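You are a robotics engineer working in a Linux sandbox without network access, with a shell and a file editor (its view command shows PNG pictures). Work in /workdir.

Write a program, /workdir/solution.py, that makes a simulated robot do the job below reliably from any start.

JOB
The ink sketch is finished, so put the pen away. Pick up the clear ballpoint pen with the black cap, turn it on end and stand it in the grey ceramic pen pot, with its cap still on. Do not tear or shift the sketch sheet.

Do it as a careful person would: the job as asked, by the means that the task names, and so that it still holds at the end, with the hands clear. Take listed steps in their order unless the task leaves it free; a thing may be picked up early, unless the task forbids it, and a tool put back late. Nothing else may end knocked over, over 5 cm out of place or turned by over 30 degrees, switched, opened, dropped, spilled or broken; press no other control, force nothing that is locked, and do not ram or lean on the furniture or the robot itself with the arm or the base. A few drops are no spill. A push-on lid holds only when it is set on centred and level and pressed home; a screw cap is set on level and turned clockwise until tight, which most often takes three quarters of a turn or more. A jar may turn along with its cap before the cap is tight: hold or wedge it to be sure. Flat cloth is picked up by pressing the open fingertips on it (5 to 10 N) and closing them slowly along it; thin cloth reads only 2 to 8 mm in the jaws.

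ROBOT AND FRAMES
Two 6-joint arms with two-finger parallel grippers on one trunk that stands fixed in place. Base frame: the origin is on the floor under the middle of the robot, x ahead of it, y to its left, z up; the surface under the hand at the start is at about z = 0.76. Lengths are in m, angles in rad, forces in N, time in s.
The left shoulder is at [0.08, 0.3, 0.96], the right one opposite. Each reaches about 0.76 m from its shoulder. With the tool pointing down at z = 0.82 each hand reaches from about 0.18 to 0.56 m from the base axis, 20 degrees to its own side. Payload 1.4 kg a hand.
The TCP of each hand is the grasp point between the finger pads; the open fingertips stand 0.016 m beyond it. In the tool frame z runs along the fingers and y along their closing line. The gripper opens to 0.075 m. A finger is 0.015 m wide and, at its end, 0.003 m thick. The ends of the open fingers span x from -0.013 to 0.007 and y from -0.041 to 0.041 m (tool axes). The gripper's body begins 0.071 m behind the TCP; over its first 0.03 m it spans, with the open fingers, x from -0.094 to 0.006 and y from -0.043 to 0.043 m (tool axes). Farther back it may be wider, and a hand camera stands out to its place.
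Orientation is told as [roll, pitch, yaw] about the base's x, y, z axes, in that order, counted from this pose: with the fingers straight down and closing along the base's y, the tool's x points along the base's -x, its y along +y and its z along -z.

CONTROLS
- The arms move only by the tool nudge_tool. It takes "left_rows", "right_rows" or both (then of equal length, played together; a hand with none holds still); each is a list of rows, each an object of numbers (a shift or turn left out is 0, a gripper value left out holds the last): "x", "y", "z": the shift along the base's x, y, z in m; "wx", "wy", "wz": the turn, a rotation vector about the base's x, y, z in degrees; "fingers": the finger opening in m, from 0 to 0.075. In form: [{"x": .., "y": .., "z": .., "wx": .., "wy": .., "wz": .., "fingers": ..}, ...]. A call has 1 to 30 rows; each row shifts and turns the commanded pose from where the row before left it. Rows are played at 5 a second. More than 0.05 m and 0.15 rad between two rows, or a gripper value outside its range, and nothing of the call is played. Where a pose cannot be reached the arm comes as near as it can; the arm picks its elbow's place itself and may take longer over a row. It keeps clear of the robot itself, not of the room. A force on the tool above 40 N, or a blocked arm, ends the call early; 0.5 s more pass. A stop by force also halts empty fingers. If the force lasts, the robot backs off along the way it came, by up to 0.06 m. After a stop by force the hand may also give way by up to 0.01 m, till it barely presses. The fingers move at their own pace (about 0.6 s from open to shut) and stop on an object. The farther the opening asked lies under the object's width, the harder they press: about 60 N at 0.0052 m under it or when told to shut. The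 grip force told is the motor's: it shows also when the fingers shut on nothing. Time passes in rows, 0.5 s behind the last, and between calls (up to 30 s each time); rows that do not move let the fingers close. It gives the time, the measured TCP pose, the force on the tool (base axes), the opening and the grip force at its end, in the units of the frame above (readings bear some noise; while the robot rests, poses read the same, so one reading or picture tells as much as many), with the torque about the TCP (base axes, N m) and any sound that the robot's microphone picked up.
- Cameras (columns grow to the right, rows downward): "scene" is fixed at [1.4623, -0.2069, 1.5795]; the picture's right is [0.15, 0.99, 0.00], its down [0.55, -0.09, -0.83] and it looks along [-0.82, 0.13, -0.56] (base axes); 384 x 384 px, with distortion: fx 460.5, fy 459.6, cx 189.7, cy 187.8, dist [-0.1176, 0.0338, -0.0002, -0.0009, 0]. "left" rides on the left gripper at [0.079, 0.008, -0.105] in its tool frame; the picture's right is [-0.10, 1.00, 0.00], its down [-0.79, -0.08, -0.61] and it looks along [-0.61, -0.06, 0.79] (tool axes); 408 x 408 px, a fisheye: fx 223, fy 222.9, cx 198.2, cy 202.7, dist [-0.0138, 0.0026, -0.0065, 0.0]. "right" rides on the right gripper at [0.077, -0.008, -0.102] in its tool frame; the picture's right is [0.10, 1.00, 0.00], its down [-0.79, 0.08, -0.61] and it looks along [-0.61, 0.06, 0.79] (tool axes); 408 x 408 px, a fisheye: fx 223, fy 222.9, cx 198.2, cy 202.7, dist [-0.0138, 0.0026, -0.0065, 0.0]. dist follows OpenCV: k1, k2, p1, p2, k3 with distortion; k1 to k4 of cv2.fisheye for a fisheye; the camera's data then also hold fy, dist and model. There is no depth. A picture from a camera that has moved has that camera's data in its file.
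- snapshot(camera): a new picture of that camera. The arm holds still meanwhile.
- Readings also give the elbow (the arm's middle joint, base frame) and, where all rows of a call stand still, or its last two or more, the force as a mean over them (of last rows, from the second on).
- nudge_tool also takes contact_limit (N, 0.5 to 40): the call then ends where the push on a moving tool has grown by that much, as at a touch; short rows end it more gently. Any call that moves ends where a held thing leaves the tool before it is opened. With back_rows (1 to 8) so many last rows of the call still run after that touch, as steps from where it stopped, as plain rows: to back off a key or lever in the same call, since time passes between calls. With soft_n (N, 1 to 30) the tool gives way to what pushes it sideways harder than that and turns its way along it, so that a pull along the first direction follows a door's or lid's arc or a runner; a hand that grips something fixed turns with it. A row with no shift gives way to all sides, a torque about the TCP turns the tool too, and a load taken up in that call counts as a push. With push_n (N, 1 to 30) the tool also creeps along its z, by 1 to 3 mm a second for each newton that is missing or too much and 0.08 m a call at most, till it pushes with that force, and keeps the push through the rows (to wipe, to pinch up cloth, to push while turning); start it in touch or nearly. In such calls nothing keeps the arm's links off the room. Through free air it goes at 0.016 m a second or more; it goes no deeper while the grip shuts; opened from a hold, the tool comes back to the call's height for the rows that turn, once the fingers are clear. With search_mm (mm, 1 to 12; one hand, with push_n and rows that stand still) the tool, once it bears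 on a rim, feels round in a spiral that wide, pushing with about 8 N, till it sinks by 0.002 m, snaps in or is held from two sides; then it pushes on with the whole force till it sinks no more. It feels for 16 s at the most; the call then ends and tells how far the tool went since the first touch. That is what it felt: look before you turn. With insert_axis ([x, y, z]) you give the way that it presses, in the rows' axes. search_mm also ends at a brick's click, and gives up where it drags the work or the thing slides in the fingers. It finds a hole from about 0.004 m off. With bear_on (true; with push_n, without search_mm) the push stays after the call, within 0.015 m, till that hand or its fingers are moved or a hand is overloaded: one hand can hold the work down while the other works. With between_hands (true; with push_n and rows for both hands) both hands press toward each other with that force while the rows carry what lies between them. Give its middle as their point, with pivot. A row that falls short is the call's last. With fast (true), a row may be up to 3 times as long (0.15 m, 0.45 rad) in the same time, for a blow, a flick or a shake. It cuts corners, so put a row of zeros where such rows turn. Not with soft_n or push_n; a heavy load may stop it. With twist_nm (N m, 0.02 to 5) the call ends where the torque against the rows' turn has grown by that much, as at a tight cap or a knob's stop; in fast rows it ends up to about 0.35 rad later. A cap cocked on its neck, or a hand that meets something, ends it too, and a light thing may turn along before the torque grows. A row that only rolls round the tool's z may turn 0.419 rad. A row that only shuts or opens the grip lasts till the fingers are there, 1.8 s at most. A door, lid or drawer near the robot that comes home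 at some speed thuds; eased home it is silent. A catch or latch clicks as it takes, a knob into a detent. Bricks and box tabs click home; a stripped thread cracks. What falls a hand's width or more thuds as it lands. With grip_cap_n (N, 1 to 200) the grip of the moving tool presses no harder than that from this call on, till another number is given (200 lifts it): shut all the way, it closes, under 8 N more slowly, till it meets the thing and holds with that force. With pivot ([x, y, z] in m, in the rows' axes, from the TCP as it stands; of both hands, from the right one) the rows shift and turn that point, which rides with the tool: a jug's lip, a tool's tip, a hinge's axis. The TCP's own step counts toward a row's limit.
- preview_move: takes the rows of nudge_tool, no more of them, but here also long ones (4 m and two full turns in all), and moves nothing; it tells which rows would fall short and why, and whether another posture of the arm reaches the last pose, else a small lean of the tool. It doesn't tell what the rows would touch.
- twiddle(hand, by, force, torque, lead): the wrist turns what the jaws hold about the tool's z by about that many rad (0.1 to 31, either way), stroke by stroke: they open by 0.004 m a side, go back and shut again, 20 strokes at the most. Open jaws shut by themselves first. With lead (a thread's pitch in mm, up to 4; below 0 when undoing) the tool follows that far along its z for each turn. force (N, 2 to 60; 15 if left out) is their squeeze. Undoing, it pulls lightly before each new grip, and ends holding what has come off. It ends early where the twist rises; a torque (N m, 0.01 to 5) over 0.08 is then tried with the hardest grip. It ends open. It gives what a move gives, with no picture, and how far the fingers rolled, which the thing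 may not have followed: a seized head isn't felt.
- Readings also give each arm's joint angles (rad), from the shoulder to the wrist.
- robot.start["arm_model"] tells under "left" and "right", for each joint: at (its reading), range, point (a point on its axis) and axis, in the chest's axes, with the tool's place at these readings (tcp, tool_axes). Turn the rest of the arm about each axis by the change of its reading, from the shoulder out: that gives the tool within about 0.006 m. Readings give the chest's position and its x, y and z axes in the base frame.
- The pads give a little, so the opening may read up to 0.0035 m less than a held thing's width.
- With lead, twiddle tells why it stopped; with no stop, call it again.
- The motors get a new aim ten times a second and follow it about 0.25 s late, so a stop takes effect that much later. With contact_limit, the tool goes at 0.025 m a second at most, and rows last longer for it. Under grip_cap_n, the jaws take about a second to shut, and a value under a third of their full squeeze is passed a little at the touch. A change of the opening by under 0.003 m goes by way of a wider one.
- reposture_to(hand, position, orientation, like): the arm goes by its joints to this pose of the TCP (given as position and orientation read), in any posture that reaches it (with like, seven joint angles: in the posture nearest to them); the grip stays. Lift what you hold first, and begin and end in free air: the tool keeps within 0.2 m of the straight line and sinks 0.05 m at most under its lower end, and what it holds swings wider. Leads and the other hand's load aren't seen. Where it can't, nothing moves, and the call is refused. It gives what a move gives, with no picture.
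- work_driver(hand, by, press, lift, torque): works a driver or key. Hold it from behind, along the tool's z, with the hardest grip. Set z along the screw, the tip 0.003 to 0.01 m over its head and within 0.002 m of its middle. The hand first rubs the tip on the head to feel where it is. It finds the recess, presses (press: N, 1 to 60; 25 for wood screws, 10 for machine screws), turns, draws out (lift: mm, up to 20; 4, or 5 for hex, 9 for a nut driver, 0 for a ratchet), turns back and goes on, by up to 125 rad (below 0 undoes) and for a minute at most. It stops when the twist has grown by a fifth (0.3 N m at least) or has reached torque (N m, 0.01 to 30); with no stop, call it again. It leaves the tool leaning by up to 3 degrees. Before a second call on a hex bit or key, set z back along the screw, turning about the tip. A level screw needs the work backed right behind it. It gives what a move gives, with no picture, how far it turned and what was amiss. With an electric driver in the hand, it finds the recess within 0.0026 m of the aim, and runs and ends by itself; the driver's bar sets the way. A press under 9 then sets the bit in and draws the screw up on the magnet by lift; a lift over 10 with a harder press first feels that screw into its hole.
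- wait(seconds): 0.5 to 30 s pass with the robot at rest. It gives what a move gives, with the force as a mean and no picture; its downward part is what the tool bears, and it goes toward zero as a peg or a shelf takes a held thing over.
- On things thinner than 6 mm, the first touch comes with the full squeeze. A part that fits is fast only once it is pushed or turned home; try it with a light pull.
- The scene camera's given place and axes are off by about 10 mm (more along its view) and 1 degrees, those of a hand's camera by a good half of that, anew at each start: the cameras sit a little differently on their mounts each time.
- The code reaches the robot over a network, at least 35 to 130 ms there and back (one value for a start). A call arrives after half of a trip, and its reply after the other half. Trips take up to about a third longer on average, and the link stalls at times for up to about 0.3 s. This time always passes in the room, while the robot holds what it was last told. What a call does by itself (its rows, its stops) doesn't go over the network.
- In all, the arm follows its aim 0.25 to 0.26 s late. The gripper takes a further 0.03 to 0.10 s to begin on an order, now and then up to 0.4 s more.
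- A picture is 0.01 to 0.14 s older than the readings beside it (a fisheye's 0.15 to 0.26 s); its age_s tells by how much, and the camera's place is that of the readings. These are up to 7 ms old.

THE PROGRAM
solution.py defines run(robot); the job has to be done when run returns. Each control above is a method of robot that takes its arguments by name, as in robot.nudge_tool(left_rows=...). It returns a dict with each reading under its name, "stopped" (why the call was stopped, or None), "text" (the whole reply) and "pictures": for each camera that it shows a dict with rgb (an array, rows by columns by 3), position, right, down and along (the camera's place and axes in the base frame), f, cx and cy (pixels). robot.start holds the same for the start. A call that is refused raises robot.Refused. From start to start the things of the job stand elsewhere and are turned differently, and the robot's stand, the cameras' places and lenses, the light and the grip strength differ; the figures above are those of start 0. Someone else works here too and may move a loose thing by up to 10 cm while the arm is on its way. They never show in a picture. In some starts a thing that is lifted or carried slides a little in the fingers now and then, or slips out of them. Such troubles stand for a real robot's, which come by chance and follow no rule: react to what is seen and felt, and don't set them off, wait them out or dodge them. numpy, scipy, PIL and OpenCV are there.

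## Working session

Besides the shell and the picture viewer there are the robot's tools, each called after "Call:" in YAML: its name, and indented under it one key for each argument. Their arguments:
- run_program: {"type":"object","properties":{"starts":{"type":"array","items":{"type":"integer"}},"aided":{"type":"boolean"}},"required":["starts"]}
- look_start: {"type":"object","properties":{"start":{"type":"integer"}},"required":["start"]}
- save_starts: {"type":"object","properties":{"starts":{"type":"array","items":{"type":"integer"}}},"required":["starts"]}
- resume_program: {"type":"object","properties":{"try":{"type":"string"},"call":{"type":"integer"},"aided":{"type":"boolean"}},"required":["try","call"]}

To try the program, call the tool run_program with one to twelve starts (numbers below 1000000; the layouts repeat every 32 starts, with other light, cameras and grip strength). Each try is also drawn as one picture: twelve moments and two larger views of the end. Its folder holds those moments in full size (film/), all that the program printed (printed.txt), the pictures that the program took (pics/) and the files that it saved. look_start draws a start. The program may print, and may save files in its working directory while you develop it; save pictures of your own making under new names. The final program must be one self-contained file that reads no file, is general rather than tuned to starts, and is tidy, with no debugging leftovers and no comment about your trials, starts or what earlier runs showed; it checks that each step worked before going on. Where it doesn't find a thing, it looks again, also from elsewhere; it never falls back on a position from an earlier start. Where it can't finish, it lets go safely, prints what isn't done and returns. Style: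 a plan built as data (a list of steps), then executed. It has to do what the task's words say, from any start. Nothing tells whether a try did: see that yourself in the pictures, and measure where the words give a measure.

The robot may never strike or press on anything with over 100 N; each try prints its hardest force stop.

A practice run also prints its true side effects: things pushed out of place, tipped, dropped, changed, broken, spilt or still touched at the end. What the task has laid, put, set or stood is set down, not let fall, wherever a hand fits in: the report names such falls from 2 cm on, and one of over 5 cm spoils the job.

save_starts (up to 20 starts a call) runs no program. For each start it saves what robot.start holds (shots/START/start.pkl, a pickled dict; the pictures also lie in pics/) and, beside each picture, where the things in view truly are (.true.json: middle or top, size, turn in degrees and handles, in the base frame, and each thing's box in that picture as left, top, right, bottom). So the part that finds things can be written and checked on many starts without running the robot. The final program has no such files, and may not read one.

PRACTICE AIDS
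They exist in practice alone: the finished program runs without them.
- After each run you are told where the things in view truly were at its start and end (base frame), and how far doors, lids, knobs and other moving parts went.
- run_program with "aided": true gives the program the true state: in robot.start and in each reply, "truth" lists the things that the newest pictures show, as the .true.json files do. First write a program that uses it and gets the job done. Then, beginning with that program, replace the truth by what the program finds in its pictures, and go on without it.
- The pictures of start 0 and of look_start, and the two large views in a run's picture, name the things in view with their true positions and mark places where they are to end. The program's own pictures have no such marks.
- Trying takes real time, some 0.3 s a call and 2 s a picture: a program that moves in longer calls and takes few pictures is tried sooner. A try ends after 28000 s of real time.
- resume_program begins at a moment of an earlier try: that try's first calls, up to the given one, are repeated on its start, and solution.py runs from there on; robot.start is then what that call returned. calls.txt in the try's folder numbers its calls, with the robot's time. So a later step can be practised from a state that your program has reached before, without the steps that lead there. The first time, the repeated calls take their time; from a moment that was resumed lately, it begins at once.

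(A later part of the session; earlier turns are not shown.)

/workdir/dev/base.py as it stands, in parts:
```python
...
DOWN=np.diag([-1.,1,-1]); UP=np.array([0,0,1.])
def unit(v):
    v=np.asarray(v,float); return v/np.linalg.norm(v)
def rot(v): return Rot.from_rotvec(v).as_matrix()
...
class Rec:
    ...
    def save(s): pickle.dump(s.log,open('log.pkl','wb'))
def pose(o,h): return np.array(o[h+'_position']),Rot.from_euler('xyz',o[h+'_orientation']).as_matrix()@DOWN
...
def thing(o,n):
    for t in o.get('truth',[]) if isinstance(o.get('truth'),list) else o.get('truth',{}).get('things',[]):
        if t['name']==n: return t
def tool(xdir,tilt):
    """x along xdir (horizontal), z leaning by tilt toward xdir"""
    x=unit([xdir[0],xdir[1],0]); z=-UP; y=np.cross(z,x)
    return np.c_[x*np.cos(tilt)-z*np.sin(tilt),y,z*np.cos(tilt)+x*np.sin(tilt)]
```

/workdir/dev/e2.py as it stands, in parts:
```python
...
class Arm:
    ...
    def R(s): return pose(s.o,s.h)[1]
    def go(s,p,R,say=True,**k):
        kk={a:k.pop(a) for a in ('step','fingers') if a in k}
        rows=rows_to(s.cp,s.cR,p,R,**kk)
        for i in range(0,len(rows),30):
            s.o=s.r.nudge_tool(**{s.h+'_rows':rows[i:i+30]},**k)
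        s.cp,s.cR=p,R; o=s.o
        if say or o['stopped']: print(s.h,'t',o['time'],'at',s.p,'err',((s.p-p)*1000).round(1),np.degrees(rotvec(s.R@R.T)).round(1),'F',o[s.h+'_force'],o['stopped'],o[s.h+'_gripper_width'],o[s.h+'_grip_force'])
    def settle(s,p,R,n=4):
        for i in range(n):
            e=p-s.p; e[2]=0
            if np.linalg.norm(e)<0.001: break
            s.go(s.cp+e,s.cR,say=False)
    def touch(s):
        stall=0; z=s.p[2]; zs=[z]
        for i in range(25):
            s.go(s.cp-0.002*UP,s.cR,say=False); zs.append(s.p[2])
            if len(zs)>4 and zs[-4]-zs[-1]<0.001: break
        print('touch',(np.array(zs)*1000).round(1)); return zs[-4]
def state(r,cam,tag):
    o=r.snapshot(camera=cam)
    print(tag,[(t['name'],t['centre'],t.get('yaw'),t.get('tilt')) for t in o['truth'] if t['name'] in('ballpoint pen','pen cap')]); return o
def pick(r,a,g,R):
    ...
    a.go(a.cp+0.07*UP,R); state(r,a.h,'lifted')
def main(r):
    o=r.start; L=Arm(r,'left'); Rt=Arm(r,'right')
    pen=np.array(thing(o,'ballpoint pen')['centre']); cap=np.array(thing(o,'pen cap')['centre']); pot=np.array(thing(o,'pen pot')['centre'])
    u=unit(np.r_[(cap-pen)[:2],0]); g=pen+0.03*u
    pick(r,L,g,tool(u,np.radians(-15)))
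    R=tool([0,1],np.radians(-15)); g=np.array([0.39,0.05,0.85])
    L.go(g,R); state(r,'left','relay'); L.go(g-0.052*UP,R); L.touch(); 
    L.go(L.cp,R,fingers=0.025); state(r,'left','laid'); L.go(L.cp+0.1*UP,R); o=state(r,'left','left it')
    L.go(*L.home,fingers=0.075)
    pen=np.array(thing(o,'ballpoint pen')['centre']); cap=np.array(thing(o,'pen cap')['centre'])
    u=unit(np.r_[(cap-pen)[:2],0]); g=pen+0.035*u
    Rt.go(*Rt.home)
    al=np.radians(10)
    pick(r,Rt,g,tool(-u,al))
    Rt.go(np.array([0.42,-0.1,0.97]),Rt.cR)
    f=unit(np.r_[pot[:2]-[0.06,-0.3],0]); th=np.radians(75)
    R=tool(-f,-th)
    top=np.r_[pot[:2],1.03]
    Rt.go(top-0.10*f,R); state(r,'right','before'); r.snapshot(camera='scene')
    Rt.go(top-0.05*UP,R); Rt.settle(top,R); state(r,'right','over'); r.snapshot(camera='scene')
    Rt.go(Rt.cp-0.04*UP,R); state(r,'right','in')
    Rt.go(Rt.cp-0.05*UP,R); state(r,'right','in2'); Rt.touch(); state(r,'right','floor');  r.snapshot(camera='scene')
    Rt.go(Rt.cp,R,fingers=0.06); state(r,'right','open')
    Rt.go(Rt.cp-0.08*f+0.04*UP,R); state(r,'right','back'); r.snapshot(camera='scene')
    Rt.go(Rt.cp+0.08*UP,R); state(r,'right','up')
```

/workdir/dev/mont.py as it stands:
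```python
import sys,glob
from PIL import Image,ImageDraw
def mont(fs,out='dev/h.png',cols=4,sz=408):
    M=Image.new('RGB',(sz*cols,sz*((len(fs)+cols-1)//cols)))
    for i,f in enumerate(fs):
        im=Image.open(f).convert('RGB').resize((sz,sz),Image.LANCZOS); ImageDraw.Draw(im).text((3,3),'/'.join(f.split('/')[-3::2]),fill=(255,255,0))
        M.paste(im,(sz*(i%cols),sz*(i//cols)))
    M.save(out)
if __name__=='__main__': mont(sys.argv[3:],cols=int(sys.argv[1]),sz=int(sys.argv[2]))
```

```bash
cd /workdir; python3 - <<'E'
s=open('dev/e2.py').read()
a=s.index('def main')
s=s[:a]+'''def tl(yaw,pitch): return rot(np.radians(yaw)*UP)@rot([0,-np.radians(pitch),0])@DOWN
def main(r):
    o=r.start; L=Arm(r,'left'); Rt=Arm(r,'right')
    pen=np.array(thing(o,'ballpoint pen')['centre']); cap=np.array(thing(o,'pen cap')['centre']); pot=np.array(thing(o,'pen pot')['centre'])
    Rt.go(*Rt.home); L.go(*L.home)
    Rt.go(np.array([0.38,-0.25,1.06]),tl(0,32)); state(r,'right','s')
    Rt.go(np.array([0.34,-0.12,1.04]),tl(35,12)); state(r,'right','s')
    Rt.go(*Rt.home)
    L.go(np.array([0.38,0.22,1.04]),tl(-20,22)); state(r,'left','s')
    L.go(np.array([0.30,0.32,1.04]),tl(0,0)); state(r,'left','s')
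    u=unit(np.r_[(cap-pen)[:2],0]); g=pen+0.027*u
    pick(r,L,g,tool(u,np.radians(-18)))
    if pen[0]<0.35:
        A=L; R=tl(-100,18); g=np.array([0.36,0.36,0.85]); sy=0.3
    else:
        A=Rt; R=tl(-50,18); g=np.array([pen[0]-0.135,pen[1]-0.13 if pen[0]<0.55 else pen[1]-0.12,0.85]); sy=-0.3
    L.go(g,R); state(r,'left','relay'); L.go(g-0.055*UP,R); L.touch(); 
    L.go(L.cp,R,fingers=0.025); state(r,'left','laid'); L.go(L.cp+0.1*UP,R); o=state(r,'left','left it')
    L.go(*L.home,fingers=0.075)
    pen=np.array(thing(o,'ballpoint pen')['centre']); cap=np.array(thing(o,'pen cap')['centre'])
    u=unit(np.r_[(cap-pen)[:2],0]); g=pen+0.027*u
    pick(r,A,g,tool(-u,np.radians(20)))
    A.go(np.r_[A.cp[:2],0.93],A.cR)
    f=unit(np.r_[pot[:2]-[0.06,sy],0]); R=tool(-f,-np.radians(70))
    top=np.r_[pot[:2],0.875]+0.1*UP-0.012*R[:,2]
    A.go(top-0.12*f,R); state(r,A.h,'before'); A.go(top-0.07*f,R); state(r,A.h,'before'); r.snapshot(camera='scene')
    A.go(top,R); A.settle(top,R); state(r,A.h,'over'); r.snapshot(camera='scene')
    A.go(A.cp-0.05*UP,R); state(r,A.h,'in')
    A.go(A.cp-0.045*UP,R); A.touch(); state(r,A.h,'floor');  r.snapshot(camera='scene')
    A.go(A.cp+0.008*UP,R); A.go(A.cp,R,fingers=0.05); state(r,A.h,'open')
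    A.go(A.cp-0.09*R[:,2],R); state(r,A.h,'back'); r.snapshot(camera='scene')
    A.go(A.cp+0.12*UP,tool(-f,-np.radians(50))); state(r,A.h,'up')
'''
s=s.replace("if say or o['stopped']","if o['stopped']")
open('dev/e4.py','w').write(s)
E
cat dev/base.py dev/e4.py > solution.py
```

```text
(no output)
```

Call:
run_program:
  starts: [0,3,5,18]
  aided: true

```text
start 0: the program crashed; ended at 28 s after 33 calls; force stops 0; side effects: pen is still touched; picture: runs/007_start0/film.png
truly, at the start (base frame, m): ballpoint pen middle [0.512, 0.141, 0.765], turned -51.0 degrees; pen pot middle [0.665, -0.274, 0.805], turned 172.0 degrees; model stand middle [0.519, 0.639, 0.43], turned 0.0 degrees; curtain ring middle [0.405, 0.435, 0.839], slid to 0.0 (shut 0.0, open -0.15); curtain ring middle [0.345, 0.435, 0.839], slid to -0.0 (shut 0.0, open -0.094); curtain ring middle [0.485, 0.435, 0.839], slid to 0.0 (shut 0.0, open -0.226); pen cap middle [0.484, 0.207, 0.766], turned -50.0 degrees; curtain ring middle [0.303, 0.435, 0.839], slid to -0.0 (shut 0.0, open -0.056); block magnet middle [0.46, 0.19, 0.763], turned 3.0 degrees; curtain ring middle [0.26, 0.435, 0.839], slid to -0.0 (shut 0.0, open -0.017); wing nut middle [0.333, -0.12, 0.816], turned 0.0 degrees; washer middle [0.333, -0.12, 0.804], turned 0.0 degrees; washer middle [0.333, -0.12, 0.802], turned 0.0 degrees; hex lock nut middle [0.333, -0.12, 0.797], turned 0.0 degrees; block magnet middle [0.464, -0.137, 0.763], turned 24.0 degrees; curtain ring middle [0.646, 0.435, 0.839], slid to 0.0 (shut 0.0, open -0.379)
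truly, at the end (base frame, m): ballpoint pen middle [0.512, 0.141, 0.764], turned -38.0 degrees; pen pot middle [0.665, -0.274, 0.805], turned 172.0 degrees; model stand middle [0.519, 0.639, 0.43], turned 0.0 degrees; pen cap middle [0.484, 0.207, 0.765], turned -43.0 degrees; block magnet middle [0.459, 0.189, 0.763], turned 3.0 degrees; block magnet middle [0.458, 0.031, 0.763], turned 76.0 degrees; sketch sheet middle [0.575, 0.025, 0.76], its own corners [[0.461, -0.15, 0.76], [0.7, -0.15, 0.76], [0.7, 0.2, 0.76], [0.45, 0.2, 0.76]], 100% lying open; push pin middle [0.695, 0.197, 0.773], turned 0.0 degrees; wing nut middle [0.333, -0.12, 0.816], turned 0.0 degrees; washer middle [0.333, -0.12, 0.804], turned 0.0 degrees; washer middle [0.333, -0.12, 0.802], turned 0.0 degrees; hex lock nut middle [0.333, -0.12, 0.797], turned 0.0 degrees; curtain ring middle [0.485, 0.435, 0.839], slid to 0.0 (shut 0.0, open -0.226); curtain ring middle [0.568, 0.435, 0.839], slid to 0.0 (shut 0.0, open -0.305); desk lamp switch middle [0.828, 0.2, 0.831], turned to -22.0 degrees (shut -22.0, open 22.0); curtain ring middle [0.71, 0.435, 0.839], slid to 0.0 (shut 0.0, open -0.439)
truly, parts that move: curtain ring slides from 0 (shut) to -150 (open) mm: 0 at the start, 0 to 0 on the way, 0 at the end; curtain ring slides from 0 (shut) to -94 (open) mm: -0 at the start, -0 to -0 on the way, -0 at the end; curtain ring slides from 0 (shut) to -226 (open) mm: 0 at the start, 0 to 0 on the way, 0 at the end; curtain ring slides from 0 (shut) to -56 (open) mm: -0 at the start, -0 to -0 on the way, -0 at the end; curtain ring slides from 0 (shut) to -17 (open) mm: -0 at the start, -0 to -0 on the way, -0 at the end; curtain ring slides from 0 (shut) to -379 (open) mm: 0 at the start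, 0 to 0 on the way, 0 at the end; curtain ring slides from 0 (shut) to -305 (open) mm: 0 at the start, 0 to 0 on the way, 0 at the end; curtain ring slides from 0 (shut) to -439 (open) mm: 0 at the start, 0 to 0 on the way, 0 at the end
s [('ballpoint pen', [0.512, 0.141, 0.765], -51.0, 89), ('pen cap', [0.484, 0.207, 0.766], -50.0, 89)]
s [('ballpoint pen', [0.512, 0.141, 0.765], -51.0, 89), ('pen cap', [0.484, 0.207, 0.766], -50.0, 89)]
s [('ballpoint pen', [0.512, 0.141, 0.765], -51.0, 89), ('pen cap', [0.484, 0.207, 0.766], -50.0, 89)]
s [('ballpoint pen', [0.512, 0.141, 0.765], -51.0, 89), ('pen cap', [0.484, 0.207, 0.766], -50.0, 89)]
hover [('ballpoint pen', [0.512, 0.141, 0.765], -51.0, 89), ('pen cap', [0.484, 0.207, 0.766], -50.0, 89)]
low [('ballpoint pen', [0.512, 0.141, 0.765], -51.0, 89), ('pen cap', [0.484, 0.207, 0.766], -50.0, 89)]
touch [790.9 790.8 790.4 790.4 790.1]
touch [('ballpoint pen', [0.512, 0.141, 0.765], -51.0, 89), ('pen cap', [0.484, 0.207, 0.766], -50.0, 89)]
2nd [806.9 799.1 794.9 794.1 790.9]
shut [('ballpoint pen', [0.512, 0.141, 0.764], -38.0, 89), ('pen cap', [0.484, 0.207, 0.765], -44.0, 89)]
Traceback (most recent call last):
  File "solution.py", line 47, in run
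    try: main(r)
         ~~~~^^^
  File "solution.py", line 103, in main
    pick(r,L,g,tool(u,np.radians(-18)))
    ~~~~^^^^^^^^^^^^^^^^^^^^^^^^^^^^^^^
  File "solution.py", line 90, in pick
    assert a.o[a.h+'_gripper_width']>0.003
           ^^^^^^^^^^^^^^^^^^^^^^^^^^^^^^^
AssertionError

start 3: the program ran to its end; ended at 96 s after 119 calls; force stops 0; side effects: none; picture: runs/007_start3/film.png
truly, at the start (base frame, m): ballpoint pen middle [0.562, 0.091, 0.765], turned -51.0 degrees; pen pot middle [0.526, -0.393, 0.805], turned 177.0 degrees; model stand middle [0.569, 0.589, 0.43], turned 0.0 degrees; curtain ring middle [0.395, 0.385, 0.839], slid to -0.0 (shut 0.0, open -0.094); curtain ring middle [0.353, 0.385, 0.839], slid to -0.0 (shut 0.0, open -0.056); curtain ring middle [0.31, 0.385, 0.839], slid to -0.0 (shut 0.0, open -0.017); wing nut middle [0.383, -0.17, 0.816], turned 0.0 degrees; washer middle [0.383, -0.17, 0.804], turned 0.0 degrees; washer middle [0.383, -0.17, 0.802], turned 0.0 degrees; hex lock nut middle [0.383, -0.17, 0.797], turned 0.0 degrees; block magnet middle [0.514, -0.187, 0.763], turned 24.0 degrees; pen cap middle [0.534, 0.157, 0.766], turned -50.0 degrees; block magnet middle [0.51, 0.14, 0.763], turned 3.0 degrees; curtain ring middle [0.618, 0.385, 0.839], slid to 0.0 (shut 0.0, open -0.305); curtain ring middle [0.696, 0.385, 0.839], slid to 0.0 (shut 0.0, open -0.379); block magnet middle [0.507, -0.019, 0.763], turned 76.0 degrees
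truly, at the end (base frame, m): ballpoint pen middle [0.531, -0.402, 0.826], turned -61.0 degrees; pen pot middle [0.526, -0.393, 0.805], turned 178.0 degrees; model stand middle [0.569, 0.589, 0.43], turned 0.0 degrees; pen cap middle [0.546, -0.437, 0.887], turned -61.0 degrees; block magnet middle [0.51, 0.139, 0.763], turned 3.0 degrees; wing nut middle [0.383, -0.17, 0.816], turned 0.0 degrees; washer middle [0.383, -0.17, 0.802], turned 0.0 degrees; hex lock nut middle [0.383, -0.17, 0.797], turned 0.0 degrees; block magnet middle [0.514, -0.187, 0.763], turned 24.0 degrees; block magnet middle [0.508, -0.019, 0.763], turned 76.0 degrees; push pin middle [0.745, 0.147, 0.773], turned 0.0 degrees; sketch sheet middle [0.625, -0.025, 0.76], its own corners [[0.511, -0.2, 0.76], [0.75, -0.2, 0.76], [0.75, 0.15, 0.76], [0.5, 0.15, 0.76]], 100% lying open; push pin middle [0.746, -0.195, 0.773], turned 0.0 degrees; curtain ring middle [0.816, 0.385, 0.839], slid to 0.0 (shut 0.0, open -0.491)
truly, parts that move: curtain ring slides from 0 (shut) to -94 (open) mm: -0 at the start, -0 to -0 on the way, -0 at the end; curtain ring slides from 0 (shut) to -56 (open) mm: -0 at the start, -0 to -0 on the way, -0 at the end; curtain ring slides from 0 (shut) to -17 (open) mm: -0 at the start, -0 to -0 on the way, -0 at the end; curtain ring slides from 0 (shut) to -305 (open) mm: 0 at the start, 0 to 0 on the way, 0 at the end; curtain ring slides from 0 (shut) to -379 (open) mm: 0 at the start, 0 to 0 on the way, 0 at the end; curtain ring slides from 0 (shut) to -150 (open) mm: 0 at the start, 0 to 0 on the way, 0 at the end; curtain ring slides from 0 (shut) to -226 (open) mm: 0 at the start, 0 to 0 on the way, 0 at the end; model turntable turns from 0 (shut) to 90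 (open) degrees: 0 at the start, 0 to 0 on the way, 0 at the end
 pen', [0.562, 0.091, 0.765], -51.0, 89), ('pen cap', [0.534, 0.157, 0.766], -50.0, 89)]
touch [788.7 789.3 789.1 789.2 789. ]
touch [('ballpoint pen', [0.562, 0.091, 0.765], -51.0, 89), ('pen cap', [0.534, 0.157, 0.766], -50.0, 89)]
2nd [799.5 797.3 794.5 792.7 791.6 791.4 791.3 790.3]
shut [('ballpoint pen', [0.564, 0.091, 0.765], 3.0, 89), ('pen cap', [0.537, 0.158, 0.765], 2.0, 89)]
lifted [('ballpoint pen', [0.561, 0.092, 0.818], -6.0, 89), ('pen cap', [0.534, 0.159, 0.82], -6.0, 89)]
relay [('ballpoint pen', [0.447, -0.056, 0.817], -21.0, 87), ('pen cap', [0.403, 0.0, 0.821], -20.0, 87)]
touch [802.6 800.3 797.6 796.  794.4 791.  790.4 787.2 786.8 786.8 786.8]
laid [('ballpoint pen', [0.452, -0.059, 0.764], -51.0, 89), ('pen cap', [0.407, -0.003, 0.765], -51.0, 89)]
left it [('ballpoint pen', [0.452, -0.059, 0.764], -51.0, 89), ('pen cap', [0.407, -0.003, 0.765], -51.0, 89)]
hover [('ballpoint pen', [0.452, -0.059, 0.764], -51.0, 89), ('pen cap', [0.407, -0.003, 0.765], -51.0, 89)]
low [('ballpoint pen', [0.452, -0.059, 0.764], -51.0, 89), ('pen cap', [0.407, -0.003, 0.765], -51.0, 89)]
touch [799.1 797.5 795.6 793.9 793.  790.1 788.8 786.7 785.  783.2 780.8 780.7 780.6 780.4]
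touch [('ballpoint pen', [0.452, -0.059, 0.764], -51.0, 89), ('pen cap', [0.407, -0.003, 0.765], -51.0, 89)]
2nd [789.2 782.9 782.5 782.4 781. ]
shut [('ballpoint pen', [0.449, -0.061, 0.764], 4.0, 89), ('pen cap', [0.405, -0.004, 0.765], 2.0, 89)]
lifted [('ballpoint pen', [0.445, -0.065, 0.821], 27.0, 90), ('pen cap', [0.401, -0.008, 0.822], 28.0, 90)]
before [('ballpoint pen', [0.411, -0.365, 0.946], 168.0, 3), ('pen cap', [0.414, -0.367, 1.017], 168.0, 3)]
before [('ballpoint pen', [0.455, -0.374, 0.943], 168.0, 2), ('pen cap', [0.458, -0.376, 1.014], 168.0, 2)]
over [('ballpoint pen', [0.531, -0.391, 0.946], 168.0, 2), ('pen cap', [0.533, -0.393, 1.018], 168.0, 2)]
in [('ballpoint pen', [0.533, -0.392, 0.901], 168.0, 2), ('pen cap', [0.535, -0.394, 0.972], 168.0, 2)]
touch [887.9 885.9 883.2 882.4 879.  877.4 876.1 873.8 871.5 868.3 868.  868.  867.7]
floor [('ballpoint pen', [0.536, -0.393, 0.837], 168.0, 1), ('pen cap', [0.537, -0.395, 0.909], 168.0, 1)]
open [('ballpoint pen', [0.532, -0.402, 0.826], -62.0, 32), ('pen cap', [0.547, -0.436, 0.887], -62.0, 32)]
back [('ballpoint pen', [0.531, -0.402, 0.826], -61.0, 32), ('pen cap', [0.546, -0.437, 0.887], -61.0, 32)]
up [('ballpoint pen', [0.531, -0.402, 0.826], -61.0, 32), ('pen cap', [0.546, -0.437, 0.887], -61.0, 32)]

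start 5: the program ran to its end; ended at 114 s after 133 calls; force stops 0; side effects: none; picture: runs/007_start5/film.png
truly, at the start (base frame, m): ballpoint pen middle [0.263, 0.391, 0.765], turned -6.0 degrees; pen pot middle [0.548, 0.016, 0.805], turned 26.0 degrees; model stand middle [-0.085, 0.748, 0.43], turned 45.0 degrees; sketch sheet middle [0.389, 0.354, 0.76], its own corners [[0.432, 0.149, 0.76], [0.601, 0.318, 0.76], [0.354, 0.566, 0.76], [0.177, 0.389, 0.76]], 100% lying open; block magnet middle [0.301, 0.275, 0.763], turned 121.0 degrees; block magnet middle [0.425, 0.16, 0.763], turned 69.0 degrees; push pin middle [0.595, 0.319, 0.773], turned 45.0 degrees; wing nut middle [0.32, 0.08, 0.816], turned 45.0 degrees; washer middle [0.32, 0.08, 0.804], turned 45.0 degrees; washer middle [0.32, 0.08, 0.802], turned 45.0 degrees; hex lock nut middle [0.32, 0.08, 0.797], turned 45.0 degrees; pen cap middle [0.196, 0.418, 0.766], turned -5.0 degrees; push pin middle [0.352, 0.56, 0.773], turned 45.0 degrees; push pin middle [0.574, 0.547, 0.769], turned -65.0 degrees; pin dish middle [0.573, 0.559, 0.767], turned 45.0 degrees; eraser middle [0.675, 0.463, 0.766], turned 115.0 degrees
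truly, at the end (base frame, m): ballpoint pen middle [0.539, 0.022, 0.826], turned 120.0 degrees; pen pot middle [0.548, 0.016, 0.805], turned 26.0 degrees; model stand middle [-0.085, 0.748, 0.43], turned 45.0 degrees; pen cap middle [0.512, 0.049, 0.887], turned 120.0 degrees; wing nut middle [0.32, 0.08, 0.816], turned 45.0 degrees; washer middle [0.32, 0.08, 0.804], turned 45.0 degrees; washer middle [0.32, 0.08, 0.802], turned 45.0 degrees; hex lock nut middle [0.32, 0.08, 0.797], turned 45.0 degrees; block magnet middle [0.425, 0.16, 0.763], turned 69.0 degrees; push pin middle [0.595, 0.319, 0.773], turned 45.0 degrees; sketch sheet middle [0.389, 0.354, 0.76], its own corners [[0.432, 0.149, 0.76], [0.601, 0.318, 0.76], [0.354, 0.566, 0.76], [0.177, 0.389, 0.76]], 100% lying open
truly, parts that move: desk lamp switch turns from -22 (shut) to 22 (open) degrees: -22 at the start, -22 to -22 on the way, -22 at the end; curtain ring slides from 0 (shut) to -226 (open) mm: 0 at the start, 0 to 0 on the way, -0 at the end; curtain ring slides from 0 (shut) to -305 (open) mm: 0 at the start, 0 to 0 on the way, 0 at the end; curtain ring slides from 0 (shut) to -379 (open) mm: 0 at the start, 0 to 0 on the way, 0 at the end; curtain ring slides from 0 (shut) to -491 (open) mm: 0 at the start, 0 to 0 on the way, 0 at the end
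en cap', [0.196, 0.418, 0.766], -5.0, 89)]
touch [793.9 792.7 790.4 788.3 786.8 784.4 782.9 780.6 778.3 776.9 774.3 774.  773.9 773.9]
touch [('ballpoint pen', [0.263, 0.391, 0.765], -9.0, 89), ('pen cap', [0.196, 0.418, 0.766], -9.0, 89)]
2nd [780.4 777.2 776.5 775.4]
shut [('ballpoint pen', [0.265, 0.397, 0.765], 61.0, 89), ('pen cap', [0.197, 0.422, 0.765], 61.0, 89)]
lifted [('ballpoint pen', [0.26, 0.394, 0.829], 55.0, 89), ('pen cap', [0.192, 0.418, 0.831], 56.0, 89)]
relay [('ballpoint pen', [0.359, 0.329, 0.835], -82.0, 85), ('pen cap', [0.368, 0.4, 0.841], -82.0, 85)]
touch [797.3 794.7 793.3 790.3 788.3 786.8 784.6 782.7 781.9 781.7 779.9 778.5 776.4 776.  775.9 776. ]
laid [('ballpoint pen', [0.363, 0.329, 0.765], -126.0, 89), ('pen cap', [0.373, 0.401, 0.766], -126.0, 89)]
left it [('ballpoint pen', [0.363, 0.329, 0.765], -126.0, 89), ('pen cap', [0.373, 0.4, 0.766], -126.0, 89)]
hover [('ballpoint pen', [0.363, 0.329, 0.765], -126.0, 89), ('pen cap', [0.373, 0.4, 0.766], -126.0, 89)]
low [('ballpoint pen', [0.363, 0.329, 0.765], -126.0, 89), ('pen cap', [0.373, 0.4, 0.766], -126.0, 89)]
touch [794.6 794.2 792.6 790.3 787.8 786.5 784.4 782.7 780.  778.3 778.1 778.  777.9]
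touch [('ballpoint pen', [0.363, 0.329, 0.765], -126.0, 89), ('pen cap', [0.373, 0.4, 0.766], -127.0, 89)]
2nd [784.5 781.  780.1 780.1 779. ]
shut [('ballpoint pen', [0.368, 0.328, 0.765], -69.0, 89), ('pen cap', [0.375, 0.4, 0.765], -74.0, 89)]
lifted [('ballpoint pen', [0.364, 0.326, 0.827], -14.0, 90), ('pen cap', [0.37, 0.397, 0.828], -13.0, 90)]
before [('ballpoint pen', [0.442, 0.065, 0.956], 155.0, 4), ('pen cap', [0.44, 0.069, 1.027], 155.0, 4)]
before [('ballpoint pen', [0.482, 0.04, 0.951], 154.0, 3), ('pen cap', [0.48, 0.044, 1.022], 154.0, 3)]
over [('ballpoint pen', [0.54, 0.009, 0.946], 154.0, 3), ('pen cap', [0.538, 0.013, 1.017], 154.0, 3)]
in [('ballpoint pen', [0.54, 0.009, 0.907], 154.0, 4), ('pen cap', [0.537, 0.013, 0.979], 154.0, 4)]
touch [887.3 886.  882.4 881.1 879.  876.3 875.4 872.8 870.9 869.2 866.7 865.6 862.7 861.3 861.4 861.1 860.8]
floor [('ballpoint pen', [0.543, 0.009, 0.837], 154.0, 5), ('pen cap', [0.539, 0.013, 0.908], 154.0, 5)]
open [('ballpoint pen', [0.539, 0.022, 0.826], 116.0, 32), ('pen cap', [0.513, 0.05, 0.887], 116.0, 32)]
back [('ballpoint pen', [0.539, 0.022, 0.826], 120.0, 32), ('pen cap', [0.512, 0.049, 0.887], 120.0, 32)]
up [('ballpoint pen', [0.539, 0.022, 0.826], 120.0, 32), ('pen cap', [0.512, 0.049, 0.887], 120.0, 32)]

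start 18: the program crashed; ended at 29 s after 33 calls; force stops 0; side effects: pen is still touched; picture: runs/007_start18/film.png
truly, at the start (base frame, m): ballpoint pen middle [0.512, 0.091, 0.765], turned -51.0 degrees; pen pot middle [0.45, -0.277, 0.805], turned -88.0 degrees; model stand middle [0.519, 0.589, 0.43], turned 0.0 degrees; curtain ring middle [0.405, 0.385, 0.839], slid to 0.0 (shut 0.0, open -0.15); curtain ring middle [0.345, 0.385, 0.839], slid to -0.0 (shut 0.0, open -0.094); curtain ring middle [0.485, 0.385, 0.839], slid to 0.0 (shut 0.0, open -0.226); curtain ring middle [0.303, 0.385, 0.839], slid to -0.0 (shut 0.0, open -0.056); wing nut middle [0.333, -0.17, 0.816], turned 0.0 degrees; washer middle [0.333, -0.17, 0.804], turned 0.0 degrees; washer middle [0.333, -0.17, 0.802], turned 0.0 degrees; curtain ring middle [0.26, 0.385, 0.839], slid to -0.0 (shut 0.0, open -0.017); hex lock nut middle [0.333, -0.17, 0.797], turned 0.0 degrees; block magnet middle [0.464, -0.187, 0.763], turned 24.0 degrees; curtain ring middle [0.568, 0.385, 0.839], slid to 0.0 (shut 0.0, open -0.305); pen cap middle [0.484, 0.157, 0.766], turned -50.0 degrees; block magnet middle [0.46, 0.14, 0.763], turned 3.0 degrees
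truly, at the end (base frame, m): ballpoint pen middle [0.512, 0.091, 0.765], turned 6.0 degrees; pen pot middle [0.45, -0.277, 0.805], turned -88.0 degrees; model stand middle [0.519, 0.589, 0.43], turned 0.0 degrees; pen cap middle [0.485, 0.157, 0.765], turned 5.0 degrees; block magnet middle [0.459, 0.139, 0.763], turned 3.0 degrees; block magnet middle [0.457, -0.019, 0.763], turned 76.0 degrees; sketch sheet middle [0.575, -0.025, 0.76], its own corners [[0.461, -0.2, 0.76], [0.7, -0.2, 0.76], [0.7, 0.15, 0.76], [0.45, 0.15, 0.76]], 100% lying open; wing nut middle [0.333, -0.17, 0.816], turned 0.0 degrees; washer middle [0.333, -0.17, 0.804], turned 0.0 degrees; washer middle [0.333, -0.17, 0.802], turned 0.0 degrees; push pin middle [0.695, 0.147, 0.773], turned 0.0 degrees; hex lock nut middle [0.333, -0.17, 0.797], turned 0.0 degrees; curtain ring middle [0.485, 0.385, 0.839], slid to 0.0 (shut 0.0, open -0.226); curtain ring middle [0.568, 0.385, 0.839], slid to 0.0 (shut 0.0, open -0.305); curtain ring middle [0.405, 0.385, 0.839], slid to 0.0 (shut 0.0, open -0.15); curtain ring middle [0.345, 0.385, 0.839], slid to -0.0 (shut 0.0, open -0.094)
truly, parts that move: curtain ring slides from 0 (shut) to -150 (open) mm: 0 at the start, 0 to 0 on the way, 0 at the end; curtain ring slides from 0 (shut) to -94 (open) mm: -0 at the start, -0 to -0 on the way, -0 at the end; curtain ring slides from 0 (shut) to -226 (open) mm: 0 at the start, 0 to 0 on the way, 0 at the end; curtain ring slides from 0 (shut) to -56 (open) mm: -0 at the start, -0 to -0 on the way, -0 at the end; curtain ring slides from 0 (shut) to -17 (open) mm: -0 at the start, -0 to -0 on the way, -0 at the end; curtain ring slides from 0 (shut) to -305 (open) mm: 0 at the start, 0 to 0 on the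 way, 0 at the end; curtain ring slides from 0 (shut) to -379 (open) mm: 0 at the start, 0 to 0 on the way, 0 at the end; model turntable turns from 0 (shut) to 90 (open) degrees: 0 at the start, 0 to 0 on the way, 0 at the end
s [('ballpoint pen', [0.512, 0.091, 0.765], -51.0, 89), ('pen cap', [0.484, 0.157, 0.766], -50.0, 89)]
s [('ballpoint pen', [0.512, 0.091, 0.765], -51.0, 89), ('pen cap', [0.484, 0.157, 0.766], -50.0, 89)]
s [('ballpoint pen', [0.512, 0.091, 0.765], -51.0, 89), ('pen cap', [0.484, 0.157, 0.766], -50.0, 89)]
s [('ballpoint pen', [0.512, 0.091, 0.765], -51.0, 89), ('pen cap', [0.484, 0.157, 0.766], -50.0, 89)]
hover [('ballpoint pen', [0.512, 0.091, 0.765], -51.0, 89), ('pen cap', [0.484, 0.157, 0.766], -50.0, 89)]
low [('ballpoint pen', [0.512, 0.091, 0.765], -51.0, 89), ('pen cap', [0.484, 0.157, 0.766], -50.0, 89)]
touch [792.6 792.5 792.2 792.4 791.8]
touch [('ballpoint pen', [0.512, 0.091, 0.765], -51.0, 89), ('pen cap', [0.484, 0.157, 0.766], -50.0, 89)]
2nd [807.6 799.9 796.5 794.6 793.2]
shut [('ballpoint pen', [0.512, 0.091, 0.765], 6.0, 89), ('pen cap', [0.485, 0.157, 0.765], 5.0, 89)]
Traceback (most recent call last):
  File "solution.py", line 47, in run
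    try: main(r)
         ~~~~^^^
  File "solution.py", line 103, in main
    pick(r,L,g,tool(u,np.radians(-18)))
    ~~~~^^^^^^^^^^^^^^^^^^^^^^^^^^^^^^^
  File "solution.py", line 90, in pick
    assert a.o[a.h+'_gripper_width']>0.003
           ^^^^^^^^^^^^^^^^^^^^^^^^^^^^^^^
AssertionError
```

```bash
cd /workdir; python3 - <<'E'
import pickle,numpy as np
for s in (0,):
    L=pickle.load(open(f'runs/007_start{s}/log.pkl','rb'))
    c=np.array(L[0][2]['left_position'])
    for i,(n,k,o) in enumerate(L):
        if 'left_rows' in k:
            c=c+[sum(r[a] for r in k['left_rows']) for a in 'xyz']
            if i>13: print(i,(c*1000).round(1),((o['left_position']-c)*1000).round(1),o['left_force'],o['left_joint angles'],o['left_gripper_width'],o['left_grip_force'])
E
python3 dev/mont.py 5 370 $(ls runs/007_start3/pics/*right.png | sed -n '2,3p;4p;5p;8,15p;16,17p') runs/007_start3/pics/0*left.png 2>/dev/null; python3 dev/mont.py 5 370 $(ls runs/007_start3/pics/*right.png | sed -n '2,5p;8,17p') $(ls runs/007_start3/pics/*left.png | sed -n '2p')
```

```text
14 [500.  169.3 794. ] [ 8.7 -5.7  7. ] [-1.4, 0.7, 2.9] [0.274, 0.801, 0.0, 1.415, 0.7, 1.312, -0.878] 0.0304 0.1
15 [491.3 174.9 794. ] [ 0.4 -4.6 -8.8] [8.2, -2.1, -3.9] [0.271, 0.798, 0.0, 1.485, 0.675, 1.311, -0.887] 0.0304 0.1
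16 [499.6 173.9 794. ] [ 5.1 -6.7  2.7] [-5.8, 0.6, 0.3] [0.269, 0.794, 0.0, 1.443, 0.684, 1.311, -0.89] 0.0304 0.1
17 [494.9 176.  794. ] [ 3.5 -6.8 -3. ] [5.7, -2.2, -0.8] [0.269, 0.794, 0.0, 1.468, 0.677, 1.311, -0.892] 0.0304 0.0
18 [496.5 176.  794. ] [ 2.  -5.7 -3.1] [-2.1, 0.7, -0.8] [0.267, 0.794, 0.0, 1.468, 0.677, 1.311, -0.894] 0.0304 0.1
20 [496.5 176.  792. ] [ 2.2 -5.7 -1.2] [-2.1, 0.3, -0.1] [0.267, 0.794, 0.0, 1.468, 0.675, 1.311, -0.894] 0.0304 0.0
21 [496.5 176.  790. ] [ 2.9 -6.2  0.4] [-3.4, -0.3, 0.0] [0.267, 0.796, 0.0, 1.468, 0.672, 1.311, -0.894] 0.0304 0.1
22 [496.5 176.  788. ] [ 4.  -6.3  2.4] [-1.4, -0.2, 0.8] [0.267, 0.796, 0.0, 1.468, 0.667, 1.311, -0.894] 0.0304 0.1
23 [496.5 176.  786. ] [ 5.6 -6.5  4.1] [0.2, -0.2, 1.8] [0.267, 0.796, 0.0, 1.47, 0.658, 1.311, -0.894] 0.0304 0.2
25 [496.5 176.  826. ] [-0.6 -5.4 -9.5] [-0.6, 0.3, -2.6] [0.267, 0.754, 0.0, 1.431, 0.764, 1.311, -0.894] 0.0304 0.1
26 [496.5 176.  798. ] [ 9.1 -7.8  8.9] [-0.8, -1.1, 3.4] [0.267, 0.768, 0.0, 1.45, 0.689, 1.311, -0.894] 0.0304 0.0
27 [496.5 176.  794. ] [ 6.5 -7.1  5.1] [-0.9, -0.6, 2.1] [0.267, 0.782, 0.0, 1.457, 0.681, 1.311, -0.894] 0.0304 0.0
28 [496.5 176.  790. ] [ 7.3 -7.3  4.9] [0.9, -0.7, 1.9] [0.267, 0.789, 0.0, 1.461, 0.667, 1.311, -0.894] 0.0304 0.0
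29 [496.5 176.  788.1] [ 7.2 -7.3  6. ] [-0.2, -0.1, 1.6] [0.267, 0.791, 0.0, 1.463, 0.665, 1.311, -0.894] 0.0304 0.1
30 [496.5 176.  786.8] [ 6.5 -6.8  4.1] [0.9, -0.9, 0.5] [0.267, 0.796, 0.0, 1.466, 0.661, 1.311, -0.894] 0.0304 0.1
31 [496.5 176.  786.8] [ 7.3 -7.6  3.1] [1.0, 0.0, 1.1] [0.265, 0.798, 0.0, 1.47, 0.651, 1.306, -0.897] 0.0 20.4
32 [496.5 176.  786.8] [ 7.3 -7.6  3.1] [0.1, 0.2, 2.7] [0.265, 0.798, 0.0, 1.47, 0.651, 1.306, -0.897] 0.0 21.1
```

View /workdir/dev/h.png

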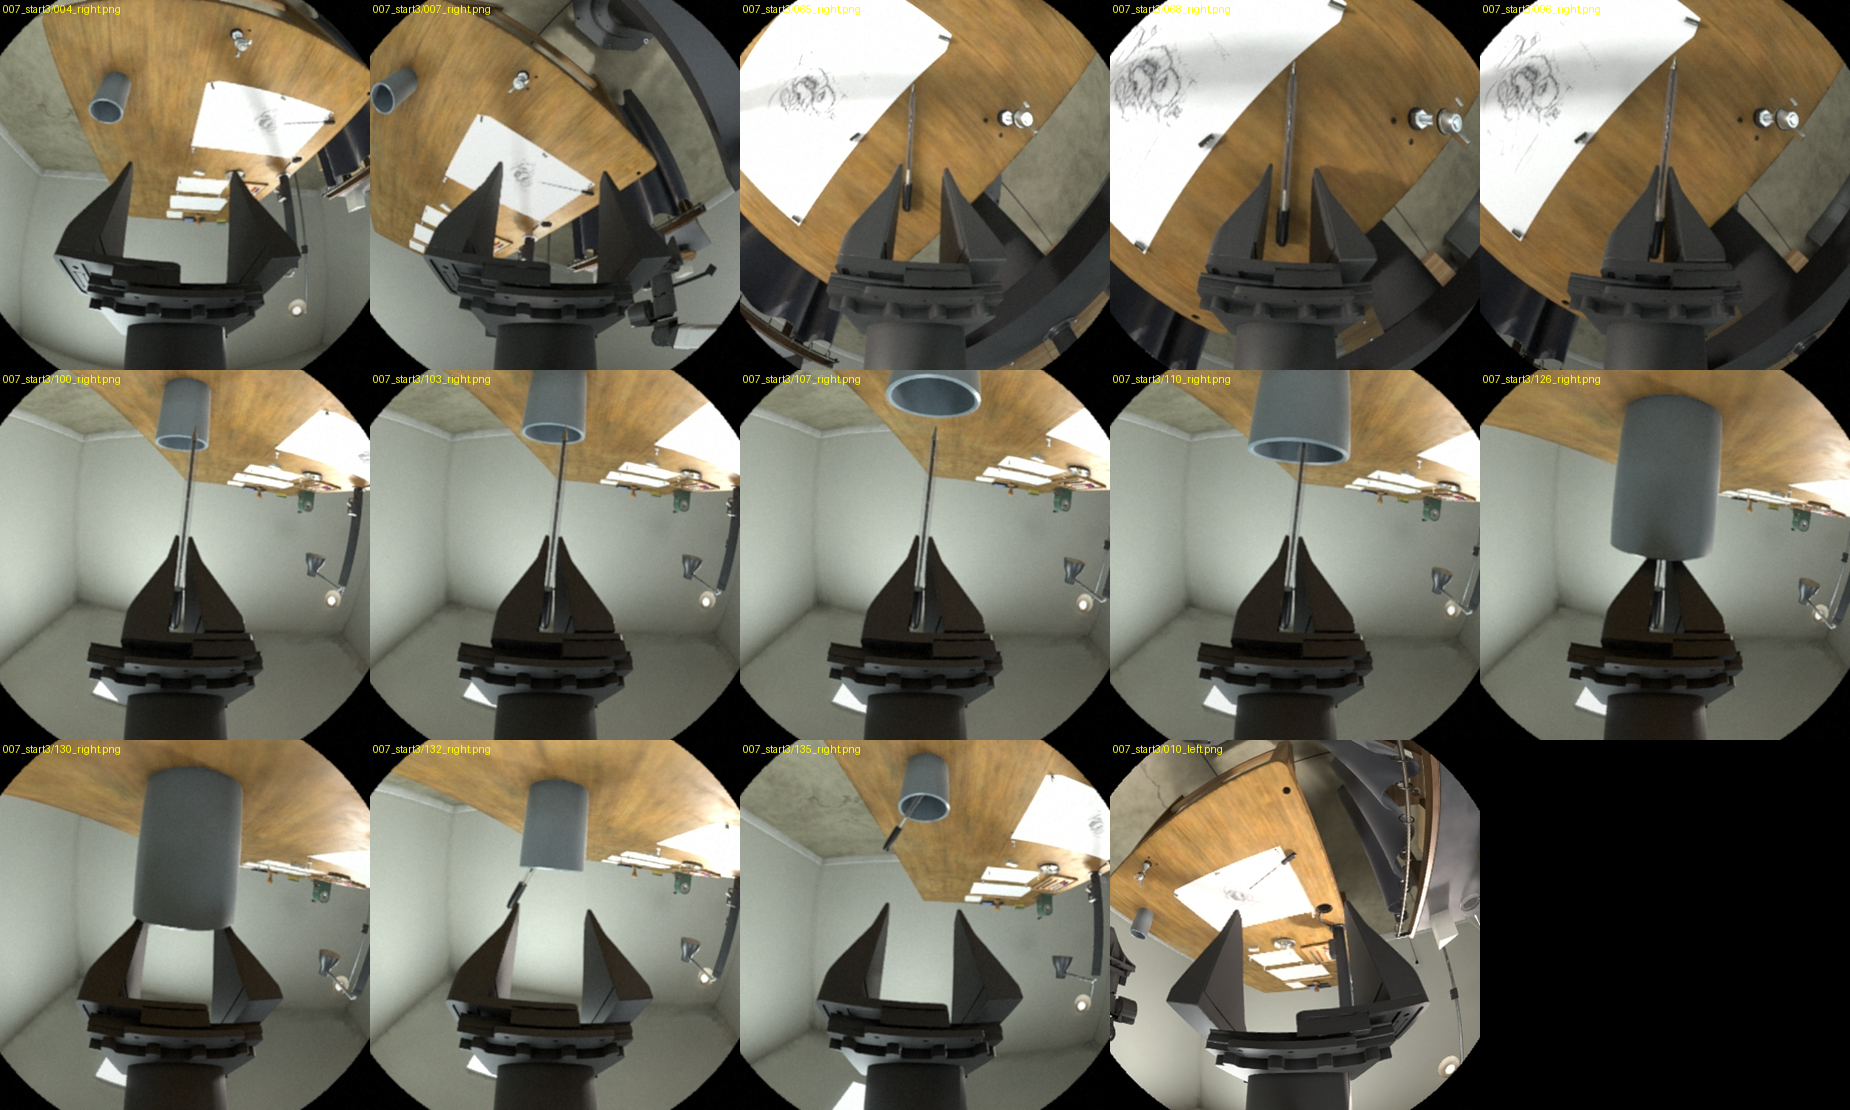

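```bash
cd /workdir; cat > dev/cam.py <<'E'
import numpy as np, cv2
class View:
    def __init__(s,pic):
        s.rgb=np.asarray(pic['rgb']); s.at=np.array(pic['position'],float)
        s.axes=np.array([pic['right'],pic['down'],pic['along']],float)
        s.f=np.array([pic['f'],pic.get('fy',pic['f'])]); s.c=np.array([pic['cx'],pic['cy']]); s.k=np.array(pic['dist'],float); s.fish=pic['model']=='fisheye'
    def project(s,P):
        q=(np.asarray(P)-s.at)@s.axes.T
        r=np.hypot(q[...,0],q[...,1])+1e-9; th=np.arctan2(r,q[...,2]); k=s.k
        if s.fish: t2=th*th; d=th*(1+t2*(k[0]+t2*(k[1]+t2*(k[2]+t2*k[3]))))
        else: t=np.tan(np.minimum(th,.9)); d=t*(1+t*t*(k[0]+t*t*k[1]))
        return s.c+s.f*q[...,:2]*(d/r)[...,None]
    def ray(s,px):
        m=(np.asarray(px,float)-s.c)/s.f; d=np.linalg.norm(m,axis=-1)+1e-9; th=d.copy(); k=s.k
        for _ in range(6):
            t2=th*th; th=d/(1+t2*(k[0]+t2*(k[1]+t2*(k[2]+t2*k[3]))))
        return np.concatenate([m*(np.sin(th)/d)[...,None],np.cos(th)[...,None]],-1)@s.axes
E
python3 - <<'E'
import sys; sys.path.insert(0,'dev')
from base import *; from cam import *
from PIL import Image
L=pickle.load(open('runs/007_start3/log.pkl','rb'))
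def finger(g,s):
    return np.array([[0.002,s*g,0.018],[0.002,s*(g+.004),0.018],[.007,s*g,-.02],[.007,s*(g+.012),-.02],[.007,s*g,-.071],[.007,s*(g+.028),-.071],[-.013,s*g,0.012],[-.07,s*g,-.071]])
ims=[]
for i,h in ((0,'right'),(135,'right'),(100,'right'),(10,'left')):
    n,k,o=L[i]; 
    last=[x[2] for x in L[:i+1] if h+'_position' in x[2]][-1]
    if i==100: print(o.keys())
    v=View(o['pictures'][h]); p,R=pose(last,h); g=last[h+'_gripper_width']/2
    im=cv2.resize(v.rgb,None,fx=3,fy=3,interpolation=cv2.INTER_CUBIC); im=(255*(im/255)**.6).astype(np.uint8)
    for s in (-1,1):
        for j,q in enumerate(v.project(p+finger(g,s)@R.T)):
            c=tuple(int(x) for x in q*3+1); cv2.circle(im,c,3,(255,0,0),-1); cv2.putText(im,str(j),c,0,.5,(255,255,0))
    ims.append(im[480:1000,130:1030])
Image.fromarray(np.vstack([np.hstack(ims[:2]),np.hstack(ims[2:])])).save('dev/h.png')
E
```

```text
Traceback (most recent call last):
  File "<stdin>", line 9, in <module>
IndexError: list index out of range
```

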